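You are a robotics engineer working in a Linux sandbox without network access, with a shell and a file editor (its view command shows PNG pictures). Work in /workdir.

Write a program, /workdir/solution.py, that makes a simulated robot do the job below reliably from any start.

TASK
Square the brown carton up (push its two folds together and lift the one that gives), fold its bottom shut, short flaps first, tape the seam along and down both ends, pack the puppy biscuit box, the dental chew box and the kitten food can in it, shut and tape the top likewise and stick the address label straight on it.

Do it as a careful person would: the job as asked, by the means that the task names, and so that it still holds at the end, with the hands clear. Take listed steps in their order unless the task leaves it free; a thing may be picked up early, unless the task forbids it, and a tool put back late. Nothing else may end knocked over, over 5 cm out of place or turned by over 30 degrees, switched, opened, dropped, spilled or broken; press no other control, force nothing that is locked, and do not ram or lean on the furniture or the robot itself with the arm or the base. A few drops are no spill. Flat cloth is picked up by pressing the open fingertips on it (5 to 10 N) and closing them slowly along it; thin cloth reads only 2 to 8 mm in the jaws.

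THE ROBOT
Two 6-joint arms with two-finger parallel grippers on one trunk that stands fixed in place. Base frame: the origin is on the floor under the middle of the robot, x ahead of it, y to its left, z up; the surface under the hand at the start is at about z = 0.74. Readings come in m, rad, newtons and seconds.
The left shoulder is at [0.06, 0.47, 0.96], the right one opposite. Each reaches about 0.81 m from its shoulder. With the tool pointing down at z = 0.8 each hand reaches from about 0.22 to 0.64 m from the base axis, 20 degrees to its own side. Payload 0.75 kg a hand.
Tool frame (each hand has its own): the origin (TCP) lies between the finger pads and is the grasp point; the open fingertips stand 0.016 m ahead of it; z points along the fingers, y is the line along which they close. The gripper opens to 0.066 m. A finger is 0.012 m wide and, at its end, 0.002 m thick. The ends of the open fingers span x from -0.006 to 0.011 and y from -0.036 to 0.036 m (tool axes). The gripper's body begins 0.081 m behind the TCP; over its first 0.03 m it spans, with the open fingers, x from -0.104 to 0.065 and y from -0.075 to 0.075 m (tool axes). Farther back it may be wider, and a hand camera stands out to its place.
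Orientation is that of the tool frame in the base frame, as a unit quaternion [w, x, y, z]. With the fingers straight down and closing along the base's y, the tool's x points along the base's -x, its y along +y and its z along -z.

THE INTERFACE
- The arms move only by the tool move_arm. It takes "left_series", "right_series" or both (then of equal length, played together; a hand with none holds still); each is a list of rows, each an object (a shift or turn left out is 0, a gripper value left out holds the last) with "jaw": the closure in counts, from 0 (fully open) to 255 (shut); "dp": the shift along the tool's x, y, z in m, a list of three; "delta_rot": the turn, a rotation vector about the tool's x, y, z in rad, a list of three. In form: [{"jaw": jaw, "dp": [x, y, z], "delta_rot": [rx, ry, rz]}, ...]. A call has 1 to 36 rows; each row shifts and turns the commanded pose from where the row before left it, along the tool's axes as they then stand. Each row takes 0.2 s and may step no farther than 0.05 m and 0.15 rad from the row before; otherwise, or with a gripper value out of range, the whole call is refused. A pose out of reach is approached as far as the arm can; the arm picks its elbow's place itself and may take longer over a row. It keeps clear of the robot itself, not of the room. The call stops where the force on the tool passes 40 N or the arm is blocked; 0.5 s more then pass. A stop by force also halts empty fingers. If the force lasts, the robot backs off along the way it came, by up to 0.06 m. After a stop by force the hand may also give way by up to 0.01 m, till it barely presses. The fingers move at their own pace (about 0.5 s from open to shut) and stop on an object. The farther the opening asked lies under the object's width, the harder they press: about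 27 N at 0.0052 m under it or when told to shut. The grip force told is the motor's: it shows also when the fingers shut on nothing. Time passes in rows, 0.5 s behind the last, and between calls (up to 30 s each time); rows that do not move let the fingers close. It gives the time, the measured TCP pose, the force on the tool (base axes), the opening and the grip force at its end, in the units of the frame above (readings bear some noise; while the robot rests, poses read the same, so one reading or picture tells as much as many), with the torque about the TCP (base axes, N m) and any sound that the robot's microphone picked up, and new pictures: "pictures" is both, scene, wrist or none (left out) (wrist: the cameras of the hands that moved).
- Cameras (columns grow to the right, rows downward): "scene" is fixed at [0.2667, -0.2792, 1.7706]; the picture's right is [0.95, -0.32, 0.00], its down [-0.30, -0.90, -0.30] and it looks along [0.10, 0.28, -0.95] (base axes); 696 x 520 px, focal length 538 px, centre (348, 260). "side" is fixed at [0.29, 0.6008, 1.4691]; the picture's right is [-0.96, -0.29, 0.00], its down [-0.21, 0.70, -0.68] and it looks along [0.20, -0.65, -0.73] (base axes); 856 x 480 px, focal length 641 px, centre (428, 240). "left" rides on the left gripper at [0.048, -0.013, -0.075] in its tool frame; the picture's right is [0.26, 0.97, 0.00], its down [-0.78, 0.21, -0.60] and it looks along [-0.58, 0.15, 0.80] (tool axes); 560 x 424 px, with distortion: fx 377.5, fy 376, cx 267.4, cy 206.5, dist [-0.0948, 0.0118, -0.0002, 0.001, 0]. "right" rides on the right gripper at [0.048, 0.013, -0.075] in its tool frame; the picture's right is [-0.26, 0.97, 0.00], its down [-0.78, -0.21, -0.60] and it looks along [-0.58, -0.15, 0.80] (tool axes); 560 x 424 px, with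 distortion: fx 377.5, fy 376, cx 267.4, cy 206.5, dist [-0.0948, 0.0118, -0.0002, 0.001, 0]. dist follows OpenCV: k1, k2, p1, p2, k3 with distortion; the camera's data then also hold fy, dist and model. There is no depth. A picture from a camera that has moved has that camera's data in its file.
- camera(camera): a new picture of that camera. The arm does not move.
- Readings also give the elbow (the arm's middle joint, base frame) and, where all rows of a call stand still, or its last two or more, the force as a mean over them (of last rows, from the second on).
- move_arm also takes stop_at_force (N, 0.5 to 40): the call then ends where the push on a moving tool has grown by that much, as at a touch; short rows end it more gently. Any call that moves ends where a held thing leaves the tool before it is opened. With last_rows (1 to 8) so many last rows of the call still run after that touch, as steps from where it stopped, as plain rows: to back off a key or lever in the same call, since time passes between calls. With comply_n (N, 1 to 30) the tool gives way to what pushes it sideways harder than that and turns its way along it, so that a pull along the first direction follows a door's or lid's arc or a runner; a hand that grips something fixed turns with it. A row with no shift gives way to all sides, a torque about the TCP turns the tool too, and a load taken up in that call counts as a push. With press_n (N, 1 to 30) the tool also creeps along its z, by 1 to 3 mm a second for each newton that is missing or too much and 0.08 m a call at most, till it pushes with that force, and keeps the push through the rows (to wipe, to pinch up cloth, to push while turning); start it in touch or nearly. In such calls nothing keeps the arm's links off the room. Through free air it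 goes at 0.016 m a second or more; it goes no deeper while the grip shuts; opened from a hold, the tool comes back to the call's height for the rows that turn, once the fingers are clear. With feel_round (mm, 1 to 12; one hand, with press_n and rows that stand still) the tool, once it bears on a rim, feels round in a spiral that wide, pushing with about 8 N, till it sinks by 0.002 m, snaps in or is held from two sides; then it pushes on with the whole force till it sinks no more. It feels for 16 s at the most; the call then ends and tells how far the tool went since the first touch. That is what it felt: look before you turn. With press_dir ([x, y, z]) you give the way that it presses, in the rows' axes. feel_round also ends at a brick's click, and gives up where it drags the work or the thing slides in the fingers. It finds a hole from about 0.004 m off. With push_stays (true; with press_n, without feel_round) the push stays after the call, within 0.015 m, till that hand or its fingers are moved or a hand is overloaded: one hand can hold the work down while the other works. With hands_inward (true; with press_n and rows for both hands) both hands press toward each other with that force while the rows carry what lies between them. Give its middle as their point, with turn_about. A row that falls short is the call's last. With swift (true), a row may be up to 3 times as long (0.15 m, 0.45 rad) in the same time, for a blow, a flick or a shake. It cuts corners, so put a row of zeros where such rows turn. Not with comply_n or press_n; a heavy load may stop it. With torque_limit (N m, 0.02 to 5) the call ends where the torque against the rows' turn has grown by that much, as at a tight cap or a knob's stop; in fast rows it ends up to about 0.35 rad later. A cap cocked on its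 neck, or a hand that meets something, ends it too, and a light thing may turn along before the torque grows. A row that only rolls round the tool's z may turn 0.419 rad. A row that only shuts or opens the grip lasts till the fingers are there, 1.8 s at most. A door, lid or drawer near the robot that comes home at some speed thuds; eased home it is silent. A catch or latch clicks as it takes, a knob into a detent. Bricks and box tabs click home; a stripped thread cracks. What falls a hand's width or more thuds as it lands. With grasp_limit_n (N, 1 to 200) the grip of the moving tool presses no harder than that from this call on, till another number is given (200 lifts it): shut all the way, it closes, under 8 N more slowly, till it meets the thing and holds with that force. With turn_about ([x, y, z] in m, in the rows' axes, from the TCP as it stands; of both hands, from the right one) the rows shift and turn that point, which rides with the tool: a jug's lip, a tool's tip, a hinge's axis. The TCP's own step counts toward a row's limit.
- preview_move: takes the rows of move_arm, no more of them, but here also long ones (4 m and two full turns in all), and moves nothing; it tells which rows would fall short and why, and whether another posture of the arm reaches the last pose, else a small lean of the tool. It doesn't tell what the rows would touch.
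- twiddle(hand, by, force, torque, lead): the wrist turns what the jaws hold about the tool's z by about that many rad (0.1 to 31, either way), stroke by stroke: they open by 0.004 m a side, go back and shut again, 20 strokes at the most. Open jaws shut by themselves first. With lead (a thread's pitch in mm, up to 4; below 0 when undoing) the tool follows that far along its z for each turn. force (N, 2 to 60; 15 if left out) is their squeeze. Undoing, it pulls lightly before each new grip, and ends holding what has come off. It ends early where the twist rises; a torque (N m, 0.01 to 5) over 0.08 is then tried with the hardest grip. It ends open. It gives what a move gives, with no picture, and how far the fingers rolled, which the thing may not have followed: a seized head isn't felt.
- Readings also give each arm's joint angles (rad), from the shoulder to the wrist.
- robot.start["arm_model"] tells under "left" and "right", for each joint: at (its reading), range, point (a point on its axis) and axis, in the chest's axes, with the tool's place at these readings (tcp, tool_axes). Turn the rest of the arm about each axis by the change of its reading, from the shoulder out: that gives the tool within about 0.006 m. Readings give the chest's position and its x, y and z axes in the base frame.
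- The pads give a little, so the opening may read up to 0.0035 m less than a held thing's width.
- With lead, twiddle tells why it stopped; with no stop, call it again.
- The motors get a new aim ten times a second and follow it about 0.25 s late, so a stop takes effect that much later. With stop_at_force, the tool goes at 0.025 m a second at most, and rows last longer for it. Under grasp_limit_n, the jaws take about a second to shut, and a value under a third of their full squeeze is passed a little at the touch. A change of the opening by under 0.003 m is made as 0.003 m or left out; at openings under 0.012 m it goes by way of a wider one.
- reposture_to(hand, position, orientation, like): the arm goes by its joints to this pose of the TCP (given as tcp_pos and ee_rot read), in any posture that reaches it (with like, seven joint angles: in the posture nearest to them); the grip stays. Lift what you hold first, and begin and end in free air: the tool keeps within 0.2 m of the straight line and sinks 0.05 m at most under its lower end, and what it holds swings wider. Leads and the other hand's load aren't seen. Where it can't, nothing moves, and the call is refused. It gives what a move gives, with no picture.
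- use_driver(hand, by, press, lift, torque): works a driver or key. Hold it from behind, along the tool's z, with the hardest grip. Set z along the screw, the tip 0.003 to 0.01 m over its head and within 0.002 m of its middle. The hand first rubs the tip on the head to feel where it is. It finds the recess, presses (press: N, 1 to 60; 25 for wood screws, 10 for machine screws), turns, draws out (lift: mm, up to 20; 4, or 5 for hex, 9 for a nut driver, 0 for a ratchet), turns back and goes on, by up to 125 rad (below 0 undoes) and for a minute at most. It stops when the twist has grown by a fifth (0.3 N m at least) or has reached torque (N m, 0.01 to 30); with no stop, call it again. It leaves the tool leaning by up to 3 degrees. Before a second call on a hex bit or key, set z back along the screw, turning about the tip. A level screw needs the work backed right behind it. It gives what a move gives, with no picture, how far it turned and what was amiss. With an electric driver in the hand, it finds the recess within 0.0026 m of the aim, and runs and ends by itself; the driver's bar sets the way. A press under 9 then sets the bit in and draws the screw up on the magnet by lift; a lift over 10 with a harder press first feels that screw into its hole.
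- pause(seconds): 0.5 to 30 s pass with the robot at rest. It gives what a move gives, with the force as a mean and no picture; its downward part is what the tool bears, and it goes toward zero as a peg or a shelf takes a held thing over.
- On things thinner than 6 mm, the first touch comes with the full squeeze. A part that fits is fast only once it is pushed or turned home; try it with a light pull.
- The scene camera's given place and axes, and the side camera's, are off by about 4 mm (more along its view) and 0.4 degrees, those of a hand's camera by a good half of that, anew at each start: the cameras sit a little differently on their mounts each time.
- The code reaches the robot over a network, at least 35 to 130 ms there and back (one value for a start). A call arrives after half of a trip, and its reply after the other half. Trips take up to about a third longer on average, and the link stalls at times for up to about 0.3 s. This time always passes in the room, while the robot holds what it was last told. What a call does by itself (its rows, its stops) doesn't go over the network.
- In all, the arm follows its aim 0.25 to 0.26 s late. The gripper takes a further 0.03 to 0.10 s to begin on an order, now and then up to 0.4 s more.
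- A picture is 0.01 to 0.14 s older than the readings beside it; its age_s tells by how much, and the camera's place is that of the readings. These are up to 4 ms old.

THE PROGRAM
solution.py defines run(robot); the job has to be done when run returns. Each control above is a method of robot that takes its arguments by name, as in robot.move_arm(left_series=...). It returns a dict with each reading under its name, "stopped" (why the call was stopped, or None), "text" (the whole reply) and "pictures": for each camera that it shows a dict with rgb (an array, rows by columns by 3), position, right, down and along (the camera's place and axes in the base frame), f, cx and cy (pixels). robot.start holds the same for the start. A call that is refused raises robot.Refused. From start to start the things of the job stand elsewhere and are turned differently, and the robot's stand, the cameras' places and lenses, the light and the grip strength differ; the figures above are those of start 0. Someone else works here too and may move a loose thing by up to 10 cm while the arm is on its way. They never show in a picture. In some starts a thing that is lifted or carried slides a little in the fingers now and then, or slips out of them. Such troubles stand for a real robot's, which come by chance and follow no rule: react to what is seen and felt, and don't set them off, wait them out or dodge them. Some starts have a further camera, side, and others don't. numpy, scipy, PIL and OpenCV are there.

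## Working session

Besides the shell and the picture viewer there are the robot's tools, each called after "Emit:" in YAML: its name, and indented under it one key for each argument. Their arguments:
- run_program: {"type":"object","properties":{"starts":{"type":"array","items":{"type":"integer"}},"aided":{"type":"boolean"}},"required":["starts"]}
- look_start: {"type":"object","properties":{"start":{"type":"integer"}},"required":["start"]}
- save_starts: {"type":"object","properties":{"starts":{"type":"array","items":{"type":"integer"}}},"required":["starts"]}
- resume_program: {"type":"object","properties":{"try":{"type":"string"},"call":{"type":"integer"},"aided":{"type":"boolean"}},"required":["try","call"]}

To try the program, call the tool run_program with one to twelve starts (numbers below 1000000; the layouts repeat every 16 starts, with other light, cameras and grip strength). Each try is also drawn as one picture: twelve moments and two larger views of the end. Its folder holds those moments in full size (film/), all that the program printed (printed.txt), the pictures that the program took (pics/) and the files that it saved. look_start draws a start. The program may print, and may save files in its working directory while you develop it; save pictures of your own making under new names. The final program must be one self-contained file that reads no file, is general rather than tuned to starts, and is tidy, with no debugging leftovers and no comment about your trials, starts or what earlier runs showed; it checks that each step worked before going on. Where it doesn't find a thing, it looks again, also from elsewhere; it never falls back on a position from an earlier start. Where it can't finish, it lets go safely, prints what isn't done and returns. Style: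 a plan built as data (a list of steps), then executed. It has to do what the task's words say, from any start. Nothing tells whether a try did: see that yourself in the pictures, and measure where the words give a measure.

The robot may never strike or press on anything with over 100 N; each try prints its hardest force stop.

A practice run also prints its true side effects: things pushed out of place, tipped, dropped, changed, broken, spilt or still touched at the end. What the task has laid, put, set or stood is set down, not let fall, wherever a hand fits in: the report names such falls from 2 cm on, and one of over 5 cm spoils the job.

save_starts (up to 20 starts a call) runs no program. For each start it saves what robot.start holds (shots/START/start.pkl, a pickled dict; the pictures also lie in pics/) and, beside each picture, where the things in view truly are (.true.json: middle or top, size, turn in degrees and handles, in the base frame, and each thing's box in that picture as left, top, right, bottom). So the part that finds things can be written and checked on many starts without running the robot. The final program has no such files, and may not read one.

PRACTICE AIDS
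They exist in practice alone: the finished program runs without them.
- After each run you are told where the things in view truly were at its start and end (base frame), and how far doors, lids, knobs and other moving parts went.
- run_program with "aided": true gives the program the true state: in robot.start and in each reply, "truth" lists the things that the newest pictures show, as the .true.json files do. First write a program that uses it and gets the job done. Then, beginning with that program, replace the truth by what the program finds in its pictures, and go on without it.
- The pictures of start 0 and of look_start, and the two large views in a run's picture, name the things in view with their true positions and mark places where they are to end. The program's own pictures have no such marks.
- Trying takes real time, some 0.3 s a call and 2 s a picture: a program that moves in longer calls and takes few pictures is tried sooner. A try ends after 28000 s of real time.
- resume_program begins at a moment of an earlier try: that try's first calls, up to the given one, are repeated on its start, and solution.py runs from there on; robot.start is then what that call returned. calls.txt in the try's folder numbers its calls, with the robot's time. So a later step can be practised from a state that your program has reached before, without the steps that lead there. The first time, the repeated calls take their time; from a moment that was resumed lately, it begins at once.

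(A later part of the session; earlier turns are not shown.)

View /workdir/v/b.png

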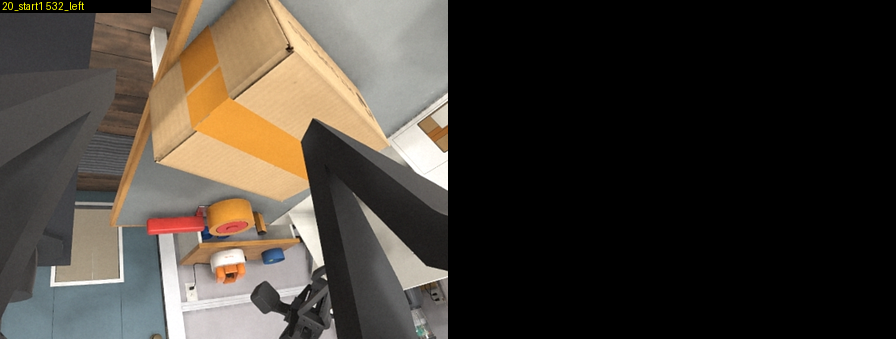

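```bash
cd /workdir; wc -l src/*; cat src/f_scripts.py
```

```text
   164 src/a_base.py
   359 src/b_arm.py
   182 src/c_eyes.py
   340 src/d_things.py
   271 src/e_job.py
   434 src/f_scripts.py
   241 src/g_steps.py
  1991 total


# ---------------------------------------------------------------- the scripts

LEFT, RIGHT, NO_PUSH = ("left",), ("right",), np.zeros(3)
GUN_HANGS, HANDLE_WIDTH = (49, 0.05, 0.016), 0.022
LABEL_BITE, LABEL_LANE = 0.011, 0.045


def holds(hand, width, name):
    """A check that the jaws have something of that width between them."""
    def check(robot):
        if not width - 0.007 < robot.arm[hand].width < width + 0.004:
            raise Failure(f"the {hand} hand has no proper hold of the {name}")
    return check


def arrived(hands, within, what):
    """A check that hands got to their goals."""
    def check(robot):
        if any(np.linalg.norm(robot.arm[hand].miss) > within for hand in hands):
            raise Failure(f"something is in the way of {what}")
    return check


@options(along=(0, 0.02, -0.02, 0.035, -0.035), left_tilt=(0, 15, 30), right_tilt=(0, 15, -15), left_roll=(1, -1),
         right_roll=(1, -1), slide=(0, 0.03, 0.05, 0.07, 0.09, 0.12, 0.14))
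def squaring(carton, bite, along, left_tilt, right_tilt, left_roll, right_roll, slide):
    """Push the lying carton's folds together and lift the right one, while the left fingertips bar the other.

    A flat carton is taken by its fold's edge, at the height bite, and left half open. An open one is taken between
    the fingers and bent far past square, as it springs back; if it is nearly square, it needs no bar.
    """
    F, now = carton.frame, 180 - math.degrees(carton.state[3])
    ahead, fork, flat, barred = F[:3, 0], 0.04, now < 6, now < 80
    now = 2 if flat else now

    def slid(angle):
        return -barred * np.interp(angle, (max(now, 30), max(now + 8, 72)), (0, slide))

    def left(angle, out=0.0, up=0.0):
        z = rx(-rad(left_tilt)) @ slant(-Z, -X, np.interp(angle, (45, 90), (25, 44)))
        return F @ tip([LONG / 2 + 0.001 + slid(angle) + out, along, (0.003 if slid(angle) else 0.001) + up],
                       aim(z, x=left_roll * np.cross(Z, z)))

    def right(angle, out=0.0, up=0.0):
        lean = np.interp(angle, (20, 60), (22, 45)) if flat else 22
        point = vec(slid(angle) - LONG / 2 - out, along, 2 * BOARD + up) + WIDE * slant(-X, Z, angle)
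        if flat:
            point[2] -= 0.014 - bite
        else:
            point += fork * math.sin(rad(lean)) * vec(math.tan(rad(min(90 - angle, lean))), 0, -1) - BOARD * X
        R = rx(-rad(right_tilt)) @ aim(slant(-Z, X, lean), y=right_roll * X)
        return F @ tip(point + right_roll * fork / 2 * R[:, 1], R)

    def both(angle, out=0.0, up=0.0, **more):
        return dict(dict(left=left(angle, out, up)) if barred else {}, right=right(angle, out, up), **more)

    def squeezing(angle, **more):
        across = np.interp(angle, (2, 8, 20, 40, 70), (12, 16, 10, 5, 3)) * ahead
        down = np.interp(angle, (30, 45, 80, 92), (0, 1.5, 2, 5))
        return both(angle, push=dict(left=-barred * (across + (0 if slid(angle) else 2) * Z), right=across - down * Z),
                    speed=0.005 if angle < 35 else 0.008, **more)

    def lifted(robot):
        if not -0.008 < (robot.right.miss - robot.left.miss) @ ahead < 0.02:
            raise Failure("the carton's fold did not come up")

    loose = dict.fromkeys(HANDS, NO_PUSH)
    script = [both(now, 0.012, 0.08, travel=True, jaws=dict(left=OPEN, right=OPEN)),
              both(now, 0.009, 0.06, jaws=dict(left=SHUT, right=fork), dwell=2),
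              both(now, 0.009, 0.02, speed=0.012, feel=HANDS)]
    if barred:
        touching = dict(left=left(now, 0.009), push=dict(left=-3 * Z), speed=0.005)
        if flat:
            touching.update(right=right(now, 0.011, 0.001 - bite), push=dict.fromkeys(HANDS, -3 * Z))
        script += [dict(touching, feel=HANDS), dict(dwell=1, feel=HANDS),
                   both(now, 0.009, push=dict(left=-Z, right=NO_PUSH), speed=0.004)]
    script += [both(now, 0.001, speed=0.004), squeezing(now, dwell=1)]
    if flat:
        letting_down = [both(2, push=dict(left=-5 * ahead, right=5 * ahead), speed=0.008),
                        both(2, 0.012, 0.002, push=loose, speed=0.005)]
        return script + [
            *map(squeezing, (8, 14, 20)), squeezing(30, check=lifted, otherwise=letting_down),
            *map(squeezing, (40, 50, 60, 72)), squeezing(85, dwell=8),
            dict(right=[shifted(right(angle), (slid(85) - slid(angle)) * ahead) for angle in (72, 60, 48, 36)],
                 push=loose, speed=0.005),
            dict(left=0.01 * ahead + 0.06 * Z, right=0.05 * Z - 0.03 * ahead, speed=0.012)]
    return script + [
        *[squeezing(angle) for angle in (14, 20, 30, 40, 50, 60, 72, 82, 92) if angle > now],
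        dict(right=right(97), push=dict(left=NO_PUSH, right=1.5 * ahead - 7 * Z), speed=0.008),
        dict(left=[left(92) @ pose(-0.04 * Z), left(92, up=0.1) @ pose(-0.14 * Z)]) if barred else {},
        dict(right=[right(angle) for angle in (105, 115, 124, 135)], push=dict(right=ahead - 6 * Z), speed=0.008,
             dwell=12),
        dict(right=[right(angle) for angle in (122, 110, 98, 88)], push=dict(right=NO_PUSH), speed=0.006),
        dict(right=right(84, 0.01, 0.06), speed=0.015)]


def tumbling(carton, start, half, angle, end, squeeze, roll, tilts, left_roll):
    """Squeeze the carton between the hands and turn it about the line between them, no higher than it needs.

    The open right hand drives, the shut left one is a pivot. start is the frame midway between them, with y to the
    left; end is the frame of the carton's middle when it is set down, with y to the left.
    """
    middle = apply(inv(start), carton.body(carton.state)[:3, 3])
    end = end @ pose(-ry(angle) @ middle - 0.002 * Z)
    own, shares = apply(inv(start), skin(carton.parts, 0.05)), np.linspace(0, 1, round(abs(angle) / 0.26) + 1)
    depths = [-(own @ ry(angle * done)[2]).min() for done in shares]
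    pivot = aim(slant(-Y, -Z, tilts[0]), x=-Z) @ rz(rad(left_roll))

    def midway(done, z=None):
        M = between(start, end, done)
        return M if z is None else shifted(M, (z - M[2, 3]) * Z)

    def hands(done, z=None, out=0.0):
        turned = rad(roll) + angle * done
        tilt = rad(np.interp(done, (0, 1), tilts[1:])) * math.cos(turned)
        return dict(left=midway(done, z) @ tip((half + out) * Y + 0.005 * pivot[:, 0], pivot),
                    right=midway(done, z) @ tip(-(half + out) * Y, ry(turned) @ aim(Y, x=-Z) @ ry(tilt)))

    def carrying(done, z=None):
        across = midway(done)[:3, 1]

        def held(robot):
            if (robot.right.miss - robot.left.miss) @ across > 0.016:
                raise Failure("the carton is not between the hands")

        return dict(hands(done, z), push=dict(left=-squeeze * across, right=squeeze * across), speed=0.012, turn=0.12,
                    sweep=apply(midway(done, z) @ pose(R=ry(angle * done)), own), check=held)

    return [dict(hands(0, start[2, 3] + 0.08, 0.04), travel=True, jaws=dict(left=SHUT, right=0.06)),
            dict(hands(0, out=0.015), feel=HANDS),
            dict(hands(0), speed=0.005),
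            dict(push=carrying(0)["push"], dwell=1, feel=HANDS),
            *[carrying(done, TABLE + 0.022 + max(depths[k:])) for k, done in enumerate(shares)],
            dict(carrying(1), speed=0.008, dwell=1),
            dict(hands(1, out=0.02), push=dict(left=NO_PUSH, right=NO_PUSH), speed=0.008, may_stop=True),
            dict(hands(1, end[2, 3] + 0.1, 0.04))]


@options(x=(0.40, 0.42, 0.38, 0.44, 0.36), y=(-0.16, -0.14, -0.18, -0.12, -0.2, -0.1, -0.23), yaw=(0, -10, 10),
         roll=(90, -90, 60, -60), above=(0.015, 0.025, 0.035, 0.045), left_tilt=(10, 20, 30), right_tilt=(0, 8, 15),
         left_roll=(0, 40, -40))
def standing_up(carton, x, y, yaw, roll, above, left_tilt, right_tilt, left_roll):
    """Stand the lying tube on its top flaps. The right fingers, one over the other, keep it from folding."""
    start = pose(carton.body(carton.state)[:3, 3] + above * Z, rz(carton.state[2] - math.pi / 2))
    end = shifted(spot(x, y, rad(yaw)), (FLAP + LONG_HINGE) * Z)
    return tumbling(carton, start, LONG / 2 + BOARD, math.pi / 2, end, 7, roll, (left_tilt, 0, right_tilt), left_roll)


@options(x=(0.40, 0.42, 0.38, 0.44, 0.36), y=(-0.25, -0.22, -0.19, -0.16, -0.13), yaw=(0, -10, 10, -20, 20),
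         way=((1, 14), (-1, -14), (1, -166), (-1, 166)), left_tilt=(10, 20, 30), first_tilt=(8, 15, 22),
         last_tilt=(15, 22, 8), left_roll=(0, 40, -40))
def turning_over(carton, x, y, yaw, way, left_tilt, first_tilt, last_tilt, left_roll):
    """Turn the carton end over end on to its taped bottom."""
    start = shifted(carton.frame, (carton.middle - 0.016) * Z)
    end = shifted(spot(x, y, rad(yaw)), (LONG_HINGE + BOARD / 2) * Z)
    return tumbling(carton, start, WIDE / 2 + BOARD, way[0] * math.pi, end, 10, way[1],
                    (left_tilt, first_tilt, last_tilt), left_roll)


@options(flap=(3, 1), roll=(1, -1), along=(0, -0.04, 0.04), lean=(0, -20, 20), bow=(0, -0.03, -0.06, 0.03))
def shifting(carton, goal, flap, roll, along, lean, bow):
    """Pinch an upright long flap and slide the carton to a goal frame."""
    K, side = carton.frame, 2 - flap
    point = vec(along, side * (WIDE + BOARD) / 2, carton.middle + LONG_HINGE)
    grip = pose(point + (FLAP - 0.022) * slant(Z, -side * Y, deg(carton.state[4 + flap])),
                aim(slant(-Z, X, lean), y=roll * Y))
    own = apply(inv(K), skin(carton.parts, 0.05))
    frames = [shifted(between(K, goal, done), bow * math.sin(math.pi * done) * Y) for done in np.linspace(0, 1, 7)[1:]]
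    return [dict(right=shifted(K @ grip, 0.06 * Z), travel=True, jaws=dict(right=0.045)),
            dict(right=K @ grip, speed=0.012, check=arrived(RIGHT, 0.012, "pinching the flap")),
            dict(jaws=dict(right=SHUT), dwell=3),
            *[dict(right=T @ grip, sweep=apply(T, own), speed=0.012, turn=0.07) for T in frames],
            dict(dwell=1),
            dict(jaws=dict(right=0.045), dwell=3, may_stop=True),
            dict(right=shifted(goal @ grip, 0.06 * Z))]


@options(left_short_roll=(1, -1), right_short_roll=(1, -1), short_lean=(0, 8, -8))
def folding_short_flaps(carton, left_short_roll, right_short_roll, short_lean):
    """Bend both short flaps in at once, far enough for them to stay nearly flat."""
    K, rolls = carton.frame, dict(left=left_short_roll, right=right_short_roll)
    peak = 136 if carton.stance == "on flaps" else 126

    def both(angle, force=0.0, out=0.0):
        leg = dict(push={}, speed=0.007)
        for hand, flap in (("left", 2), ("right", 0)):
            inward, at = SIDE[hand] * X, max(angle, deg(carton.state[4 + flap]))
            hinge, face = (carton.middle + SHORT_HINGE) * Z - inward * (LONG + BOARD) / 2, slant(-inward, Z, at)
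            lean = np.interp(at, (0, 90, 125, 136), (50, 36, 29, 23)) + short_lean
            leg[hand] = K @ tip(hinge + 0.066 * slant(Z, inward, at) + (BOARD + out) * face,
                                aim(slant(-Z, inward, lean), x=rolls[hand] * inward))
            leg["push"][hand] = -force * K[:3, :3] @ face
        return leg

    return [dict(both(-20, out=0.04), travel=True, jaws=dict(left=SHUT, right=SHUT)),
            dict(both(-20, out=0.012), speed=0.012, feel=HANDS),
            *[both(angle, np.interp(angle, (0, 8, 30), (0, 2.5, 6))) for angle in (0, 8, 16, 30, 45, 60, 75, 90, 105, 118)],
            dict(both(peak, 6), dwell=25),
            both(110, 2.5), both(90), both(70),
            dict(both(60, out=0.04), speed=0.02)]


@options(left_swivel=(0, -15, 15, -30, 30), right_swivel=(0, 15, -15, 30, -30), press_end=(1, -1),
         press_way=((1, -24, -0.058), (-1, 4, -0.005), (1, -16, -0.052), (-1, 14, -0.003), (1, -4, -0.042)),
         press_swivel=(0, 10, -10))
def folding_long_flaps(carton, left_swivel, right_swivel, press_end, press_way, press_swivel):
    """Bend the long flaps down in turn, by their edges, so that the carton does not slide. The short flaps, which
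    would jam the first one, are held flat meanwhile."""
    K, swivels = carton.frame, dict(left=left_swivel, right=right_swivel)

    def edge(hand, angle, force=0.0, up=0.0, **more):
        """The flank of the fingers lies on the flap's edge."""
        inward, at = -SIDE[hand] * Y, max(angle, deg(carton.state[6 - SIDE[hand]]))
        pitch = np.interp(at, (38, 55, 86), (4, 20, 44))
        R = rz(rad(swivels[hand])) @ aim(slant(inward, -Z, pitch), x=-Z)
        point = (carton.middle + LONG_HINGE + up) * Z - inward * (WIDE + BOARD) / 2
        point += FLAP * slant(Z, inward, at) + BOARD / 2 * math.sin(rad(at)) * Z
        return {hand: K @ pose(point - R @ vec(0.012, 0, TIP - 0.016), R), "speed": 0.006,
                "push": {hand: force * K[:3, :3] @ slant(-Z, inward, max(18 - pitch, 0))}, **more}

    def landing(hand):
        return [edge(hand, -20, up=0.012, speed=0.012, feel=(hand,)), edge(hand, -20, 5, feel=(hand,)), edge(hand, 12, 8)]

    def finishing(hand):
        return [*[edge(hand, angle, 5.5) for angle in (46, 55, 65, 76)],
                edge(hand, 86, 5.5, dwell=22, check=arrived((hand,), 0.016, "a long flap")),
                edge(hand, 72, 2), edge(hand, 58), edge(hand, 46),
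                {hand: K[:3, :3] @ vec(0, 0.05 * SIDE[hand], 0.06), "speed": 0.015}]

    def press(z, force=0.0, **more):
        """One open fingertip is on one short flap, and the flank of the other finger on the other one's edge."""
        roll, lean, lane = press_way
        R = rz(rad(press_swivel)) @ rx(rad(lean)) @ aim(slant(-Z, press_end * X, 20), x=roll * Y)
        upper = vec(press_end * 0.048, lane, carton.middle + SHORT_HINGE + z)
        return dict(right=K @ tip(upper - 0.035 * press_end * np.sign(R[0, 1]) * R[:, 1], R),
                    push=dict(right=-force * Z), shun=[carton.flap(3), carton.flap(1), carton.flap(1, 33)], **more)

    return [dict(edge("left", -20, up=0.04), right=press(0.14)["right"], travel=True, jaws=dict(left=SHUT, right=OPEN)),
            press(0.055, feel=RIGHT), press(0.03, speed=0.008),
            press(-0.005, 5, speed=0.005, dwell=1, check=arrived(RIGHT, 0.012, "pressing the short flaps")),
            *landing("left"), edge("left", 24, 8), edge("left", 36, 7, dwell=1),
            press(0.01, speed=0.008), press(0.14), *finishing("left"),
            edge("right", -20, up=0.04, travel=True, jaws=dict(right=SHUT)), *landing("right"),
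            edge("right", 24, 8), edge("right", 36, 7), *finishing("right")]


@options(hold_roll=(1, -1), hold_pitch=(45, 55, 62, 38), hold_swivel=(0, -15, 15))
def holding_shut(carton, hold_roll, hold_pitch, hold_swivel):
    """Press both long flaps shut with the open left hand, at the near end of the seam."""
    def left(z, force=0.0, **more):
        R = rz(rad(hold_swivel)) @ aim(slant(X, -Z, hold_pitch), x=hold_roll * Z)
        return dict(dict(left=carton.frame @ tip([-0.09, 0, carton.top + 0.002 + z], R), push=dict(left=-force * Z),
                         speed=0.005), **more)

    return [left(0.1, travel=True, jaws=dict(left=OPEN)), left(0.07, speed=0.012, feel=LEFT),
            left(0.045), left(0.033, 4), left(0.018, 8), left(0, 10),
            left(0, 18, dwell=1, bear=LEFT, check=arrived(LEFT, 0.015, "holding the flaps shut"))]


def gun_grip(lean=40, along=0.056, height=0.02, swivel=0):
    """The tool's pose in the gun's frame."""
    return pose([along, 0, height], rz(rad(swivel)) @ aim(slant(-Z, X, lean), x=X))


@options(swivel=(0, 5, -5, 10, -10, 15, -15))
def taking_the_gun(gun, swivel):
    T = gun.frame @ gun_grip(swivel=swivel)
    held = holds("right", HANDLE_WIDTH, gun.name)
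    return [dict(right=shifted(T, 0.09 * Z), travel=True, jaws=dict(right=OPEN)),
            dict(right=shifted(T, 0.04 * Z), jaws=dict(right=0.046), speed=0.015, feel=RIGHT),
            dict(right=T, speed=0.01, check=arrived(RIGHT, 0.012, "the gun's handle")),
            dict(jaws=dict(right=SHUT), dwell=5, check=held),
            dict(right=shifted(T, 0.01 * Z), load=dict(right=Load(gun, gun_grip(), 0.45)), speed=0.005),
            dict(right=shifted(T, 0.04 * Z), load=dict(right=Load(gun, gun_grip())), speed=0.005, dwell=3),
            dict(right=shifted(T, 0.1 * Z), load=dict(right=Load(gun, gun_grip(*GUN_HANGS))), speed=0.012, check=held)]


@options(swivel=(0, 5, -5, 10, -10, 15, -15))
def laying_the_gun_down(gun, swivel):
    T = gun.frame @ gun_grip(swivel=swivel)
    return [dict(right=shifted(T, 0.1 * Z), travel=True),
            dict(right=shifted(T, 0.05 * Z), speed=0.012),
            dict(right=shifted(T, 0.012 * Z), load=dict(right=Load(gun, gun_grip(), 0.45)), speed=0.005),
            dict(right=T, load=dict(right=Load()), speed=0.005, dwell=1),
            dict(jaws=dict(right=0.046), dwell=3, may_stop=True),
            dict(right=shifted(T, 0.08 * Z))]


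@options(last_lead=(72, 62, 55, 48), aside_swivel=(-55, -35, -75), aside_roll=(-1, 1), rise=(0.03, 0.06, 0.09))
def taping(carton, gun, grip, last_lead, aside_swivel, aside_roll, rise):
    """Roll the gun up the far wall, along the seam and down the near wall, and draw it off till the tape parts.
    The left hand, which holds the flaps, moves aside half way."""
    K, end, top = carton.frame, LONG / 2 + BOARD, carton.top - 0.001

    def roller(x, z, lead, normal=90, force=0.0, out=0.0, **more):
        """The roller touches the point x, z from the direction normal; the handle is ahead of it by the lead angle."""
        face, R = slant(X, Z, normal), ry(-rad(lead)) @ np.column_stack([-Z, X, -Y])
        centre = vec(x, 0, z) + (ROLLER_RADIUS + out) * face
        return dict(dict(right=K @ pose(centre - R @ ROLLER, R) @ grip, push=dict(right=-force * K[:3, :3] @ face),
                         speed=0.005, turn=0.05), **more)

    def aside(up, out=0.0):
        return K @ tip([-0.03 - out, 0.066 + out, top + 0.006 + up], aim(rz(rad(aside_swivel)) @ X - Z, x=aside_roll * Z))

    def sticks(robot):
        if "rip" not in robot.heard:
            raise Failure("the tape did not stick to the carton")

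    low = top - TAPE_TAIL
    return [roller(end, top + 0.02, 0, 0, out=0.04, travel=True, load=dict(right=Load(gun, grip, touch=ROLLER))),
            roller(end, low, -6, 0, out=0.012, speed=0.01, feel=RIGHT),
            roller(end, low, -6, 0, 5, feel=RIGHT),
            roller(end, (low + top) / 2, -6, 0, 5, feel=RIGHT), roller(end, top - 0.004, -6, 0, 5, check=sticks),
            roller(end, top + 0.012, 0, 0, 2), roller(end, top, 8, 75, out=0.014), roller(end - 0.022, top, 16, out=0.008),
            roller(0.09, top, 20, 90, 7),
            *[roller(x, top, 22, 90, 7, feel=RIGHT) for x in (0.06, 0.025, -0.015)],
            dict(left=K[:3, :3] @ vec(-0.015, 0, 0.035), push=dict(left=NO_PUSH), speed=0.008),
            dict(left=aside(0.07, 0.04), travel=True, jaws=dict(left=SHUT)),
            dict(left=aside(0.025)),
            dict(left=aside(0), push=dict(left=-8 * Z), speed=0.008),
            dict(bear=LEFT), dict(push=dict(left=-18 * Z)),
            roller(-0.055, top, 24, 90, 7, feel=RIGHT), roller(-0.095, top, 30, 90, 7, feel=RIGHT),
            roller(-end - 0.006, top, 36, 90, 4),
            roller(-end, top, 48, 160, 1, out=0.012), roller(-end, top - 0.012, min(62, last_lead), 180, out=0.012),
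            *[roller(-end, z, last_lead, 180, 5, feel=RIGHT) for z in np.linspace(top - 0.026, low - 0.005, 3)],
            roller(-end, low - 0.005, last_lead, 180, out=0.01),
            roller(-end, low + rise / 2, 30, 180, out=0.05, turn=0.08),
            roller(-end, low + rise, 20, 180, out=0.105, dwell=2),
            dict(left=0.06 * Z, right=0.06 * Z, push=dict(left=NO_PUSH), speed=0.012)]


def good_grip(good, turn, pitch, along=0.0):
    """The tool's pose in the frame of a box or can that it holds across its width."""
    return pose([along, 0, good.size[2] - 0.007], rz(rad(turn)) @ aim(slant(-Z, X, pitch), y=Y))


def taking(good, hand, grip, away):
    """Take a box or can, draw it away (x, y) from what overhangs it and lift it."""
    start, held = good.frame @ grip, holds(hand, good.size[1], good.name)
    return [{hand: shifted(start, 0.085 * Z), "travel": True, "jaws": {hand: OPEN}},
            {hand: shifted(start, 0.035 * Z), "speed": 0.015, "feel": (hand,)},
            {hand: start, "speed": 0.01, "check": arrived((hand,), 0.012, f"the {good.name}")},
            {"jaws": {hand: SHUT}, "dwell": 6, "check": held},
            {hand: [shifted(start, vec(*away, z)) for z in (0.015, 0.04, 0.065)], "load": {hand: Load(good, grip)},
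             "speed": 0.015, "check": held}]


def setting_down(good, hand, way):
    """Lower a box or can through some tool poses, let it go at the last and rise to the height of the first."""
    held, free = holds(hand, good.size[1], good.name), arrived((hand,), 0.014, f"the {good.name}")
    return [{hand: way[0], "travel": True, "feel": (hand,), "check": held},
            *[{hand: T, "speed": 0.012, "check": lambda robot: (held(robot), free(robot))} for T in way[1:]],
            {"jaws": {hand: min(OPEN, good.size[1] + 0.012)}, "load": {hand: Load()}, "dwell": 3, "may_stop": True},
            {hand: (way[0][2, 3] - way[-1][2, 3] + 0.02) * Z, "speed": 0.018}]


def standing_on_table(good, hand, grip, goal):
    return setting_down(good, hand, [shifted(goal @ grip, z * Z) for z in (0.05, 0.0)])


TURNS = (0, 180, 90, -90, 45, -45, 135, -135)
AWAYS = ((0, 0), (-0.025, 0), (0, -0.025), (-0.02, -0.02), (0.025, 0), (0, 0.025))


@options(turn=TURNS, pitch=(0, 15, -15, 28, -28), away=AWAYS, x=(0.34, 0.36, 0.32, 0.38, 0.3, 0.41),
         y=(-0.04, -0.06, -0.02, -0.08, 0.0), yaw=tuple(range(0, 360, 30)))
def passing_over(good, turn, pitch, away, x, y, yaw):
    """Set a box or can down with the left hand where the right one can take it."""
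    goal, grip = spot(x, y, rad(yaw)), good_grip(good, turn, pitch)
    room = [drum(0, 0, 0.085, (0.11, 0.13))] + good.own
    return [*taking(good, "left", grip, away), *standing_on_table(good, "left", grip, goal),
            dict(sweep=apply(goal, skin(room, 0.04)))]


@options(turn=TURNS, end=(0, 180), pitch=(0, 10, -10, 20, -20), along=(0, 0.015, -0.015), away=AWAYS)
def packing(good, carton, turn, end, pitch, along, away):
    """Set a box or can down in its slot. The hand only just fits between the long flaps, so it leans over and goes in
    by a zigzag: first the fingers, then the lower end of its body, then the upper end."""
    (x, y), grip = good.slot, good_grip(good, turn, pitch, along if good.period else 0)
    side, lean = math.copysign(1, y), rad(24)
    T = pose([x, 0, 2 * BOARD + 0.003 + good.size[1] / 2 * math.sin(lean)], rx(side * lean) @ rz(rad(end - turn))) @ grip
    _, tip_y, tip_z = apply(T, TIP * Z)
    way = [carton.frame @ shifted(T, [0, side * out - tip_y, z - tip_z]) for out, z in (
        (0.025, 0.24), (0.03, 0.195), (0.048, 0.175), (0.048, 0.125), (0.034, 0.105), (0.034, 0.065), (0.04, tip_z))]
    ends = [part for k in (0, 2) for part in carton.parts[3 * k:3 * k + 2]]
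    return [*taking(good, "right", grip, away), *[dict(leg, shun=ends) for leg in setting_down(good, "right", way)]]


@options(roll=(1, -1), pitch=(30, 25, 36))
def labelling(label, carton, roll, pitch):
    """Peel the label off its feeder by the end that stands over, and lay it beside the seam, far end first."""
    R, back, K = aim(slant(X, -Z, pitch), y=roll * Z), -label.frame[:3, 0], carton.frame
    grip = tip([LABEL_BITE - LABEL_LENGTH / 2, 0, FEEDER_HEIGHT], R)
    hanging = Thing(label.name, [block((-0.045, 0.04), (-0.04, 0.04), (0, FEEDER_HEIGHT))], 0, mass=0)

    def left(x, z):
        return K @ tip([x + LABEL_BITE - LABEL_LENGTH / 2, LABEL_LANE, carton.top + z], R)

    return [dict(left=shifted(label.frame @ grip, 0.05 * back + 0.06 * Z), travel=True, jaws=dict(left=OPEN)),
            dict(left=shifted(label.frame @ grip, 0.03 * back), jaws=dict(left=0.03), speed=0.015, feel=LEFT),
            dict(left=label.frame @ grip, speed=0.008),
            dict(jaws=dict(left=SHUT), dwell=5),
            *[dict(left=away * back + up * Z, speed=0.005) for away, up in ((0.015, 0.03), (0.02, 0.03), (0.06, 0.08))],
            dict(left=left(0.007, 0.12), travel=True, load=dict(left=Load(hanging, grip)), feel=LEFT),
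            dict(left=left(0.007, 0.09), load=dict(left=Load()), speed=0.01, feel=LEFT),
            dict(left=[left(0.007, 0.06), left(0.002, 0.04), left(0, 0.025), left(0, 0.014)], speed=0.005)]


@options(right_roll=(1, -1), right_lean=(15, 5, 25), left_roll=(1, -1), left_lean=(35, 25, 45))
def smoothing(carton, right_roll, right_lean, left_roll, left_lean):
    """Pin the laid label, let it go and stroke it down from the middle to each end while the other hand holds."""
    axes = dict(left=aim(slant(-Z, X, left_lean), y=left_roll * Y), right=aim(slant(-Z, -X, right_lean), y=right_roll * Y))
    K = carton.frame

    def at(hand, x, z, force=0.0, **more):
        return {hand: K @ tip([x, LABEL_LANE, carton.top + z], axes[hand]), "push": {hand: -force * Z}, "speed": 0.008,
                **more}

    def strokes(hand):
        middle, end = SIDE[hand] * 0.004, -SIDE[hand] * 0.05
        return [leg for opening in (0.018, 0.052) for leg in (
            at(hand, middle, 0.015, jaws={hand: opening}, dwell=1), at(hand, middle, 0.001, 4), at(hand, end, 0.001, 4),
            at(hand, end, 0.015))]

    return [at("right", 0.045, 0.07, travel=True, jaws=dict(right=0.03)),
            at("right", 0.045, 0.02, feel=RIGHT), at("right", 0.045, 0.001, 12, feel=RIGHT),
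            dict(jaws=dict(left=0.008), dwell=3, may_stop=True),
            dict(left=K[:3, :3] @ vec(-0.035, 0, 0.01), speed=0.004, may_stop=True),
            dict(left=K[:3, :3] @ vec(-0.04, 0, 0.06)),
            at("left", -0.01, 0.06, travel=True), at("left", 0, 0.02, feel=LEFT), *strokes("left"),
            at("left", -0.045, 0.001, 12, feel=LEFT), at("right", 0.045, 0.015), *strokes("right"),
            dict(left=0.07 * Z, right=0.07 * Z, push=dict(left=NO_PUSH), speed=0.012)]
```

```bash
cd /workdir; cat src/g_steps.py
```

```text
# ---------------------------------------------------------------- the steps

SHORT, LONG_ONES = (4, 6), (5, 7)
UPRIGHT = tuple((k, ()) for k in range(3, 8))
GENTLE_GRIP = 12
END_VIEWS = ((0.29, 0.13, 0.17), (0.25, 0.17, 0.2), (0.22, 0.2, 0.17), (0.22, 0.1, 0.26), (0.15, 0.25, 0.25))
ACROSS = dict(x=(0.40, 0.42, 0.38, 0.44, 0.36), y=(-0.15, -0.13, -0.17, -0.11, -0.19, -0.09), yaw=(-90, -80, -100, -70))
ASLANT = dict(x=(0.40, 0.42, 0.38, 0.44, 0.36), y=(-0.14, -0.12, -0.16, -0.1, -0.18, -0.2), yaw=(-25, -32, -18, -40))


def bring(job, places, *writers):
    """Slide the standing carton to one of some places, unless the scripts can be done with ease where it is."""
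    carton = job.carton
    choices = {name: values for writer in writers for name, values in getattr(writer, "func", writer).options.items()}

    def write(x, y, yaw, **values):
        there = carton.at(x, y, rad(yaw))
        script = [dict(sweep=skin(there.parts, 0.05))]
        for writer in writers:
            script += writer(there, **{name: values[name] for name in getattr(writer, "func", writer).options})
        return script

    best = None
    for _ in range(3):
        x, y, yaw = *carton.state[:2], deg(carton.state[2])
        here = math.inf
        if min(places["yaw"]) - 10 < yaw < max(places["yaw"]) + 10:
            here = job.weigh(functools.partial(write, x, y, yaw), choices, (carton,))[0]
        if here < 1.5:
            return
        best, values = job.weigh(write, {**places, **choices}, (carton,)) if best is None else (best, values)
        if here < 1.3 * best + 1.5:
            return
        goal = spot(values["x"], values["y"], rad(values["yaw"]))
        job.do(shifting, carton, goal=goal)
        carton.move_to(goal)
        job.look(carton)


def square_up(job):
    carton, bite = job.carton, next(job.bites)
    write = job.approach(carton, HANDS, lambda: job.choose(squaring, carton, bite=bite))
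    flat, barred = carton.state[3] > rad(174), carton.state[3] > rad(100)
    carton.expect(loose=[(3, (75, 90, 105, 120, 135, 150, 165, 178))])
    job.perform(write()[1:])
    carton.state[:2] -= barred * write.keywords["slide"] * carton.frame[:2, 0]
    carton.state[3] = rad(125 if flat else 90)
    job.look(carton)


def is_square(job):
    return abs(deg(job.carton.state[3]) - 90) < 7


def tumble(job, writer, stance, turn, **angles):
    """Turn the carton on to another side and see how it has come to stand."""
    carton = job.carton
    write = job.choose(writer, carton)
    try:
        job.perform(write())
    finally:
        carton.doubt()
        carton.stance = stance
        carton.move_to(spot(write.keywords["x"], write.keywords["y"], rad(write.keywords["yaw"] + turn)))
        carton.expect(**angles)
    job.look(carton)


def stand_up(job):
    tumble(job, standing_up, "on flaps", -90, skew=180 - deg(job.carton.state[3]), loose=UPRIGHT)


def turn_over(job):
    tumble(job, turning_over, "on bottom", 0, flaps=(0, 0, 0, 0), loose=UPRIGHT[1:])


def stands(stance):
    return lambda job: job.carton.stance == stance


def fold_short_flaps(job):
    carton = job.carton
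    bring(job, ACROSS, folding_short_flaps)
    job.do(folding_short_flaps, carton)
    carton.expect(flaps=(78, 0, 78, 0), skew=90, loose=[(3, ()), (5, ()), (7, ()), *[(k, (0, 30, 55)) for k in SHORT]])
    job.look(carton)


def short_flaps_lie(job):
    return all(job.carton.state[k] > rad(62) for k in SHORT)


def measure_grip(job):
    """How the gun, which slips round as it is lifted, sits in the right hand."""
    tool, held = job.robot.right.pose, Thing("tape gun", job.gun.own, 0)
    held.shape = lambda state: placed(tool @ inv(gun_grip(*state)), job.gun.own)
    held.spread = vec(4, 0.003, 0.003)
    job.views = [job.eyes.shoot(camera) for camera in (*HANDS, *job.eyes.fixed)]
    found = [refine(held, vec(lean, 0.05, 0.016), job.views, [Solid(job.parts())]) for lean in (42, 50, 58)]
    return gun_grip(*max(found, key=lambda result: result[1])[0])


def fold_long_flaps(job):
    carton = job.carton
    bring(job, ASLANT, folding_long_flaps, holding_shut, functools.partial(taping, gun=job.gun, grip=gun_grip(*GUN_HANGS)))
    job.do(folding_long_flaps, carton)
    carton.expect(flaps=(87, 50, 87, 50), skew=90, loose=[(k, (10, 30)) for k in LONG_ONES])
    job.look(carton)


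def long_flaps_lean(job):
    return all(job.carton.state[k] > rad(42) for k in LONG_ONES)


def tape(job):
    carton, gun, robot = job.carton, job.gun, job.robot
    job.do(holding_shut, carton)
    carton.expect(flaps=(90, 90, 90, 90), skew=90)
    job.look(carton, RIGHT)
    job.perform(job.approach(gun, RIGHT, lambda: job.choose(taking_the_gun, gun))()[1:])
    job.perform(job.choose(taping, carton, gun, grip=gun_grip(*GUN_HANGS))()[:1])
    grip, robot.heard = measure_grip(job), ""
    job.do(taping, carton, gun, grip=grip)
    job.do(laying_the_gun_down, gun)
    job.find(gun, RIGHT)
    K = carton.frame
    job.travel({hand: job.viewpoint(hand, [apply(K, [-side * x, side * y, carton.top + z]) for x, y, z in END_VIEWS],
                                    apply(K, [-side * LONG / 2, 0, carton.top - 0.02])) for hand, side in SIDE.items()},
               dict.fromkeys(HANDS, OPEN))
    if not job.find(carton, [*HANDS, *job.eyes.fixed]):
        job.look(carton)


def is_taped(job):
    """Whether the pictures show the tape, which is yellower than the card, all along the seam and on both ends."""
    carton, end = job.carton, LONG / 2 + BOARD
    places = [(x, carton.top, Z) for x in np.linspace(-0.1, 0.1, 5)]
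    places += [(side * end, carton.top - 0.03, side * X) for side in (-1, 1)]
    for x, z, face in places:
        line, found = apply(carton.frame, [(x, y, z) for y in (-0.06, 0.06, -0.005, 0.005)]), []
        for view in job.views:
            px = view.project(line)[None]
            if sample(view.clear, px).all() and unit(view.T[:3, 3] - line[2]) @ carton.frame[:3, :3] @ face > 0.25:
                _, green, blue = np.log(sample(cv2.blur(view.rgb, (5, 5)), px)[0] + 8.0).T
                found.append(min((green - blue)[2:]) - min((green - blue)[:2]))
        if found and max(found) < 0.15:
            return False
    return True


def pack(job, k):
    good, carton = job.goods[k], job.carton
    turns = dict(choices=dict(turn=TURNS[:2] if good.period else TURNS))
    job.robot.grip_limit = GENTLE_GRIP
    job.look(good, LEFT, far=0.3)
    if solve("right", good.frame @ good_grip(good, 0, 0) @ pose(-0.06 * Z))[0][2] < 0.7:
        write = job.approach(good, LEFT, lambda: job.choose(passing_over, good, **turns))
        job.perform(write()[1:])
        good.move_to(spot(write.keywords["x"], write.keywords["y"], rad(write.keywords["yaw"])))
        job.watch(good.frame[:3, 3] + 0.15 * Y, LEFT)
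    job.perform(job.approach(good, RIGHT, lambda: job.choose(packing, good, carton, room=0.02, **turns))()[1:])
    job.robot.grip_limit = FULL_GRIP
    good.lift = 2 * BOARD
    good.move_to(carton.frame @ pose([*good.slot, 0]))
    job.look(good, RIGHT, far=0.33, steep=80)
    job.look(carton)


def is_packed(job, k):
    x, y, _ = apply(inv(job.carton.frame), job.goods[k].frame[:3, 3])
    return abs(x) < LONG / 2 and abs(y) < WIDE / 2


def count_goods(job):
    """From here on what is in the carton moves with it."""
    job.things = [thing for thing in job.things if thing not in job.goods]


def stick_label(job):
    carton, label = job.carton, job.label
    job.look(label, LEFT, far=0.25, steep=65)
    job.perform(job.approach(label, LEFT, lambda: job.choose(labelling, label, carton))()[1:])
    job.do(smoothing, carton)
    job.look(carton)


Step = namedtuple("Step", "what act done tries")
SHUTTING = [Step("fold the short flaps of the {}", fold_short_flaps, short_flaps_lie, 3),
            Step("fold the long flaps of the {}", fold_long_flaps, long_flaps_lean, 3),
            Step("tape the {}", tape, is_taped, 2)]
PLAN = [Step("find the things", Job.survey, lambda job: all(thing.parts for thing in job.things), 1),
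        Step("square the carton up", square_up, is_square, 8),
        Step("stand the carton up", stand_up, stands("on flaps"), 2),
        *[step._replace(what=step.what.format("bottom")) for step in SHUTTING],
        Step("turn the carton over", turn_over, stands("on bottom"), 2),
        *[Step(f"pack the {name}", functools.partial(pack, k=k), functools.partial(is_packed, k=k), 3)
          for k, name in enumerate(("puppy biscuit box", "dental chew box", "kitten food can"))],
        Step("check the contents", count_goods, lambda job: True, 1),
        *[step._replace(what=step.what.format("top")) for step in SHUTTING],
        Step("stick the address label on", stick_label, lambda job: True, 2)]


def recover(job):
    """Get clear, put back what the hands carry and see where the carton is."""
    job.back_off()
    for hand, arm in job.robot.arm.items():
        thing = arm.load.thing
        if thing is job.gun:
            job.do(laying_the_gun_down, thing)
        elif thing in job.goods:
            job.perform(standing_on_table(thing, hand, arm.load.grip, thing.frame))
    job.robot.grip_limit = FULL_GRIP
    job.look(job.carton)


def carry_out(job, step):
    """Do a step until it shows as done. Returns whether it does."""
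    for _ in range(step.tries):
        try:
            step.act(job)
        except Failure as failure:
            print(f"Trouble, trying to {step.what}: {failure}.")
            try:
                recover(job)
            except Failure as failure:
                print(f"Could not recover: {failure}.")
                return False
        if step.done(job):
            return True
    return False


def run(robot):
    job = Job(robot)
    for k, step in enumerate(PLAN):
        if not carry_out(job, step):
            print("Not done: " + "; ".join(rest.what for rest in PLAN[k:]) + ".")
            return
    print("The carton is packed, taped and labelled.")
```

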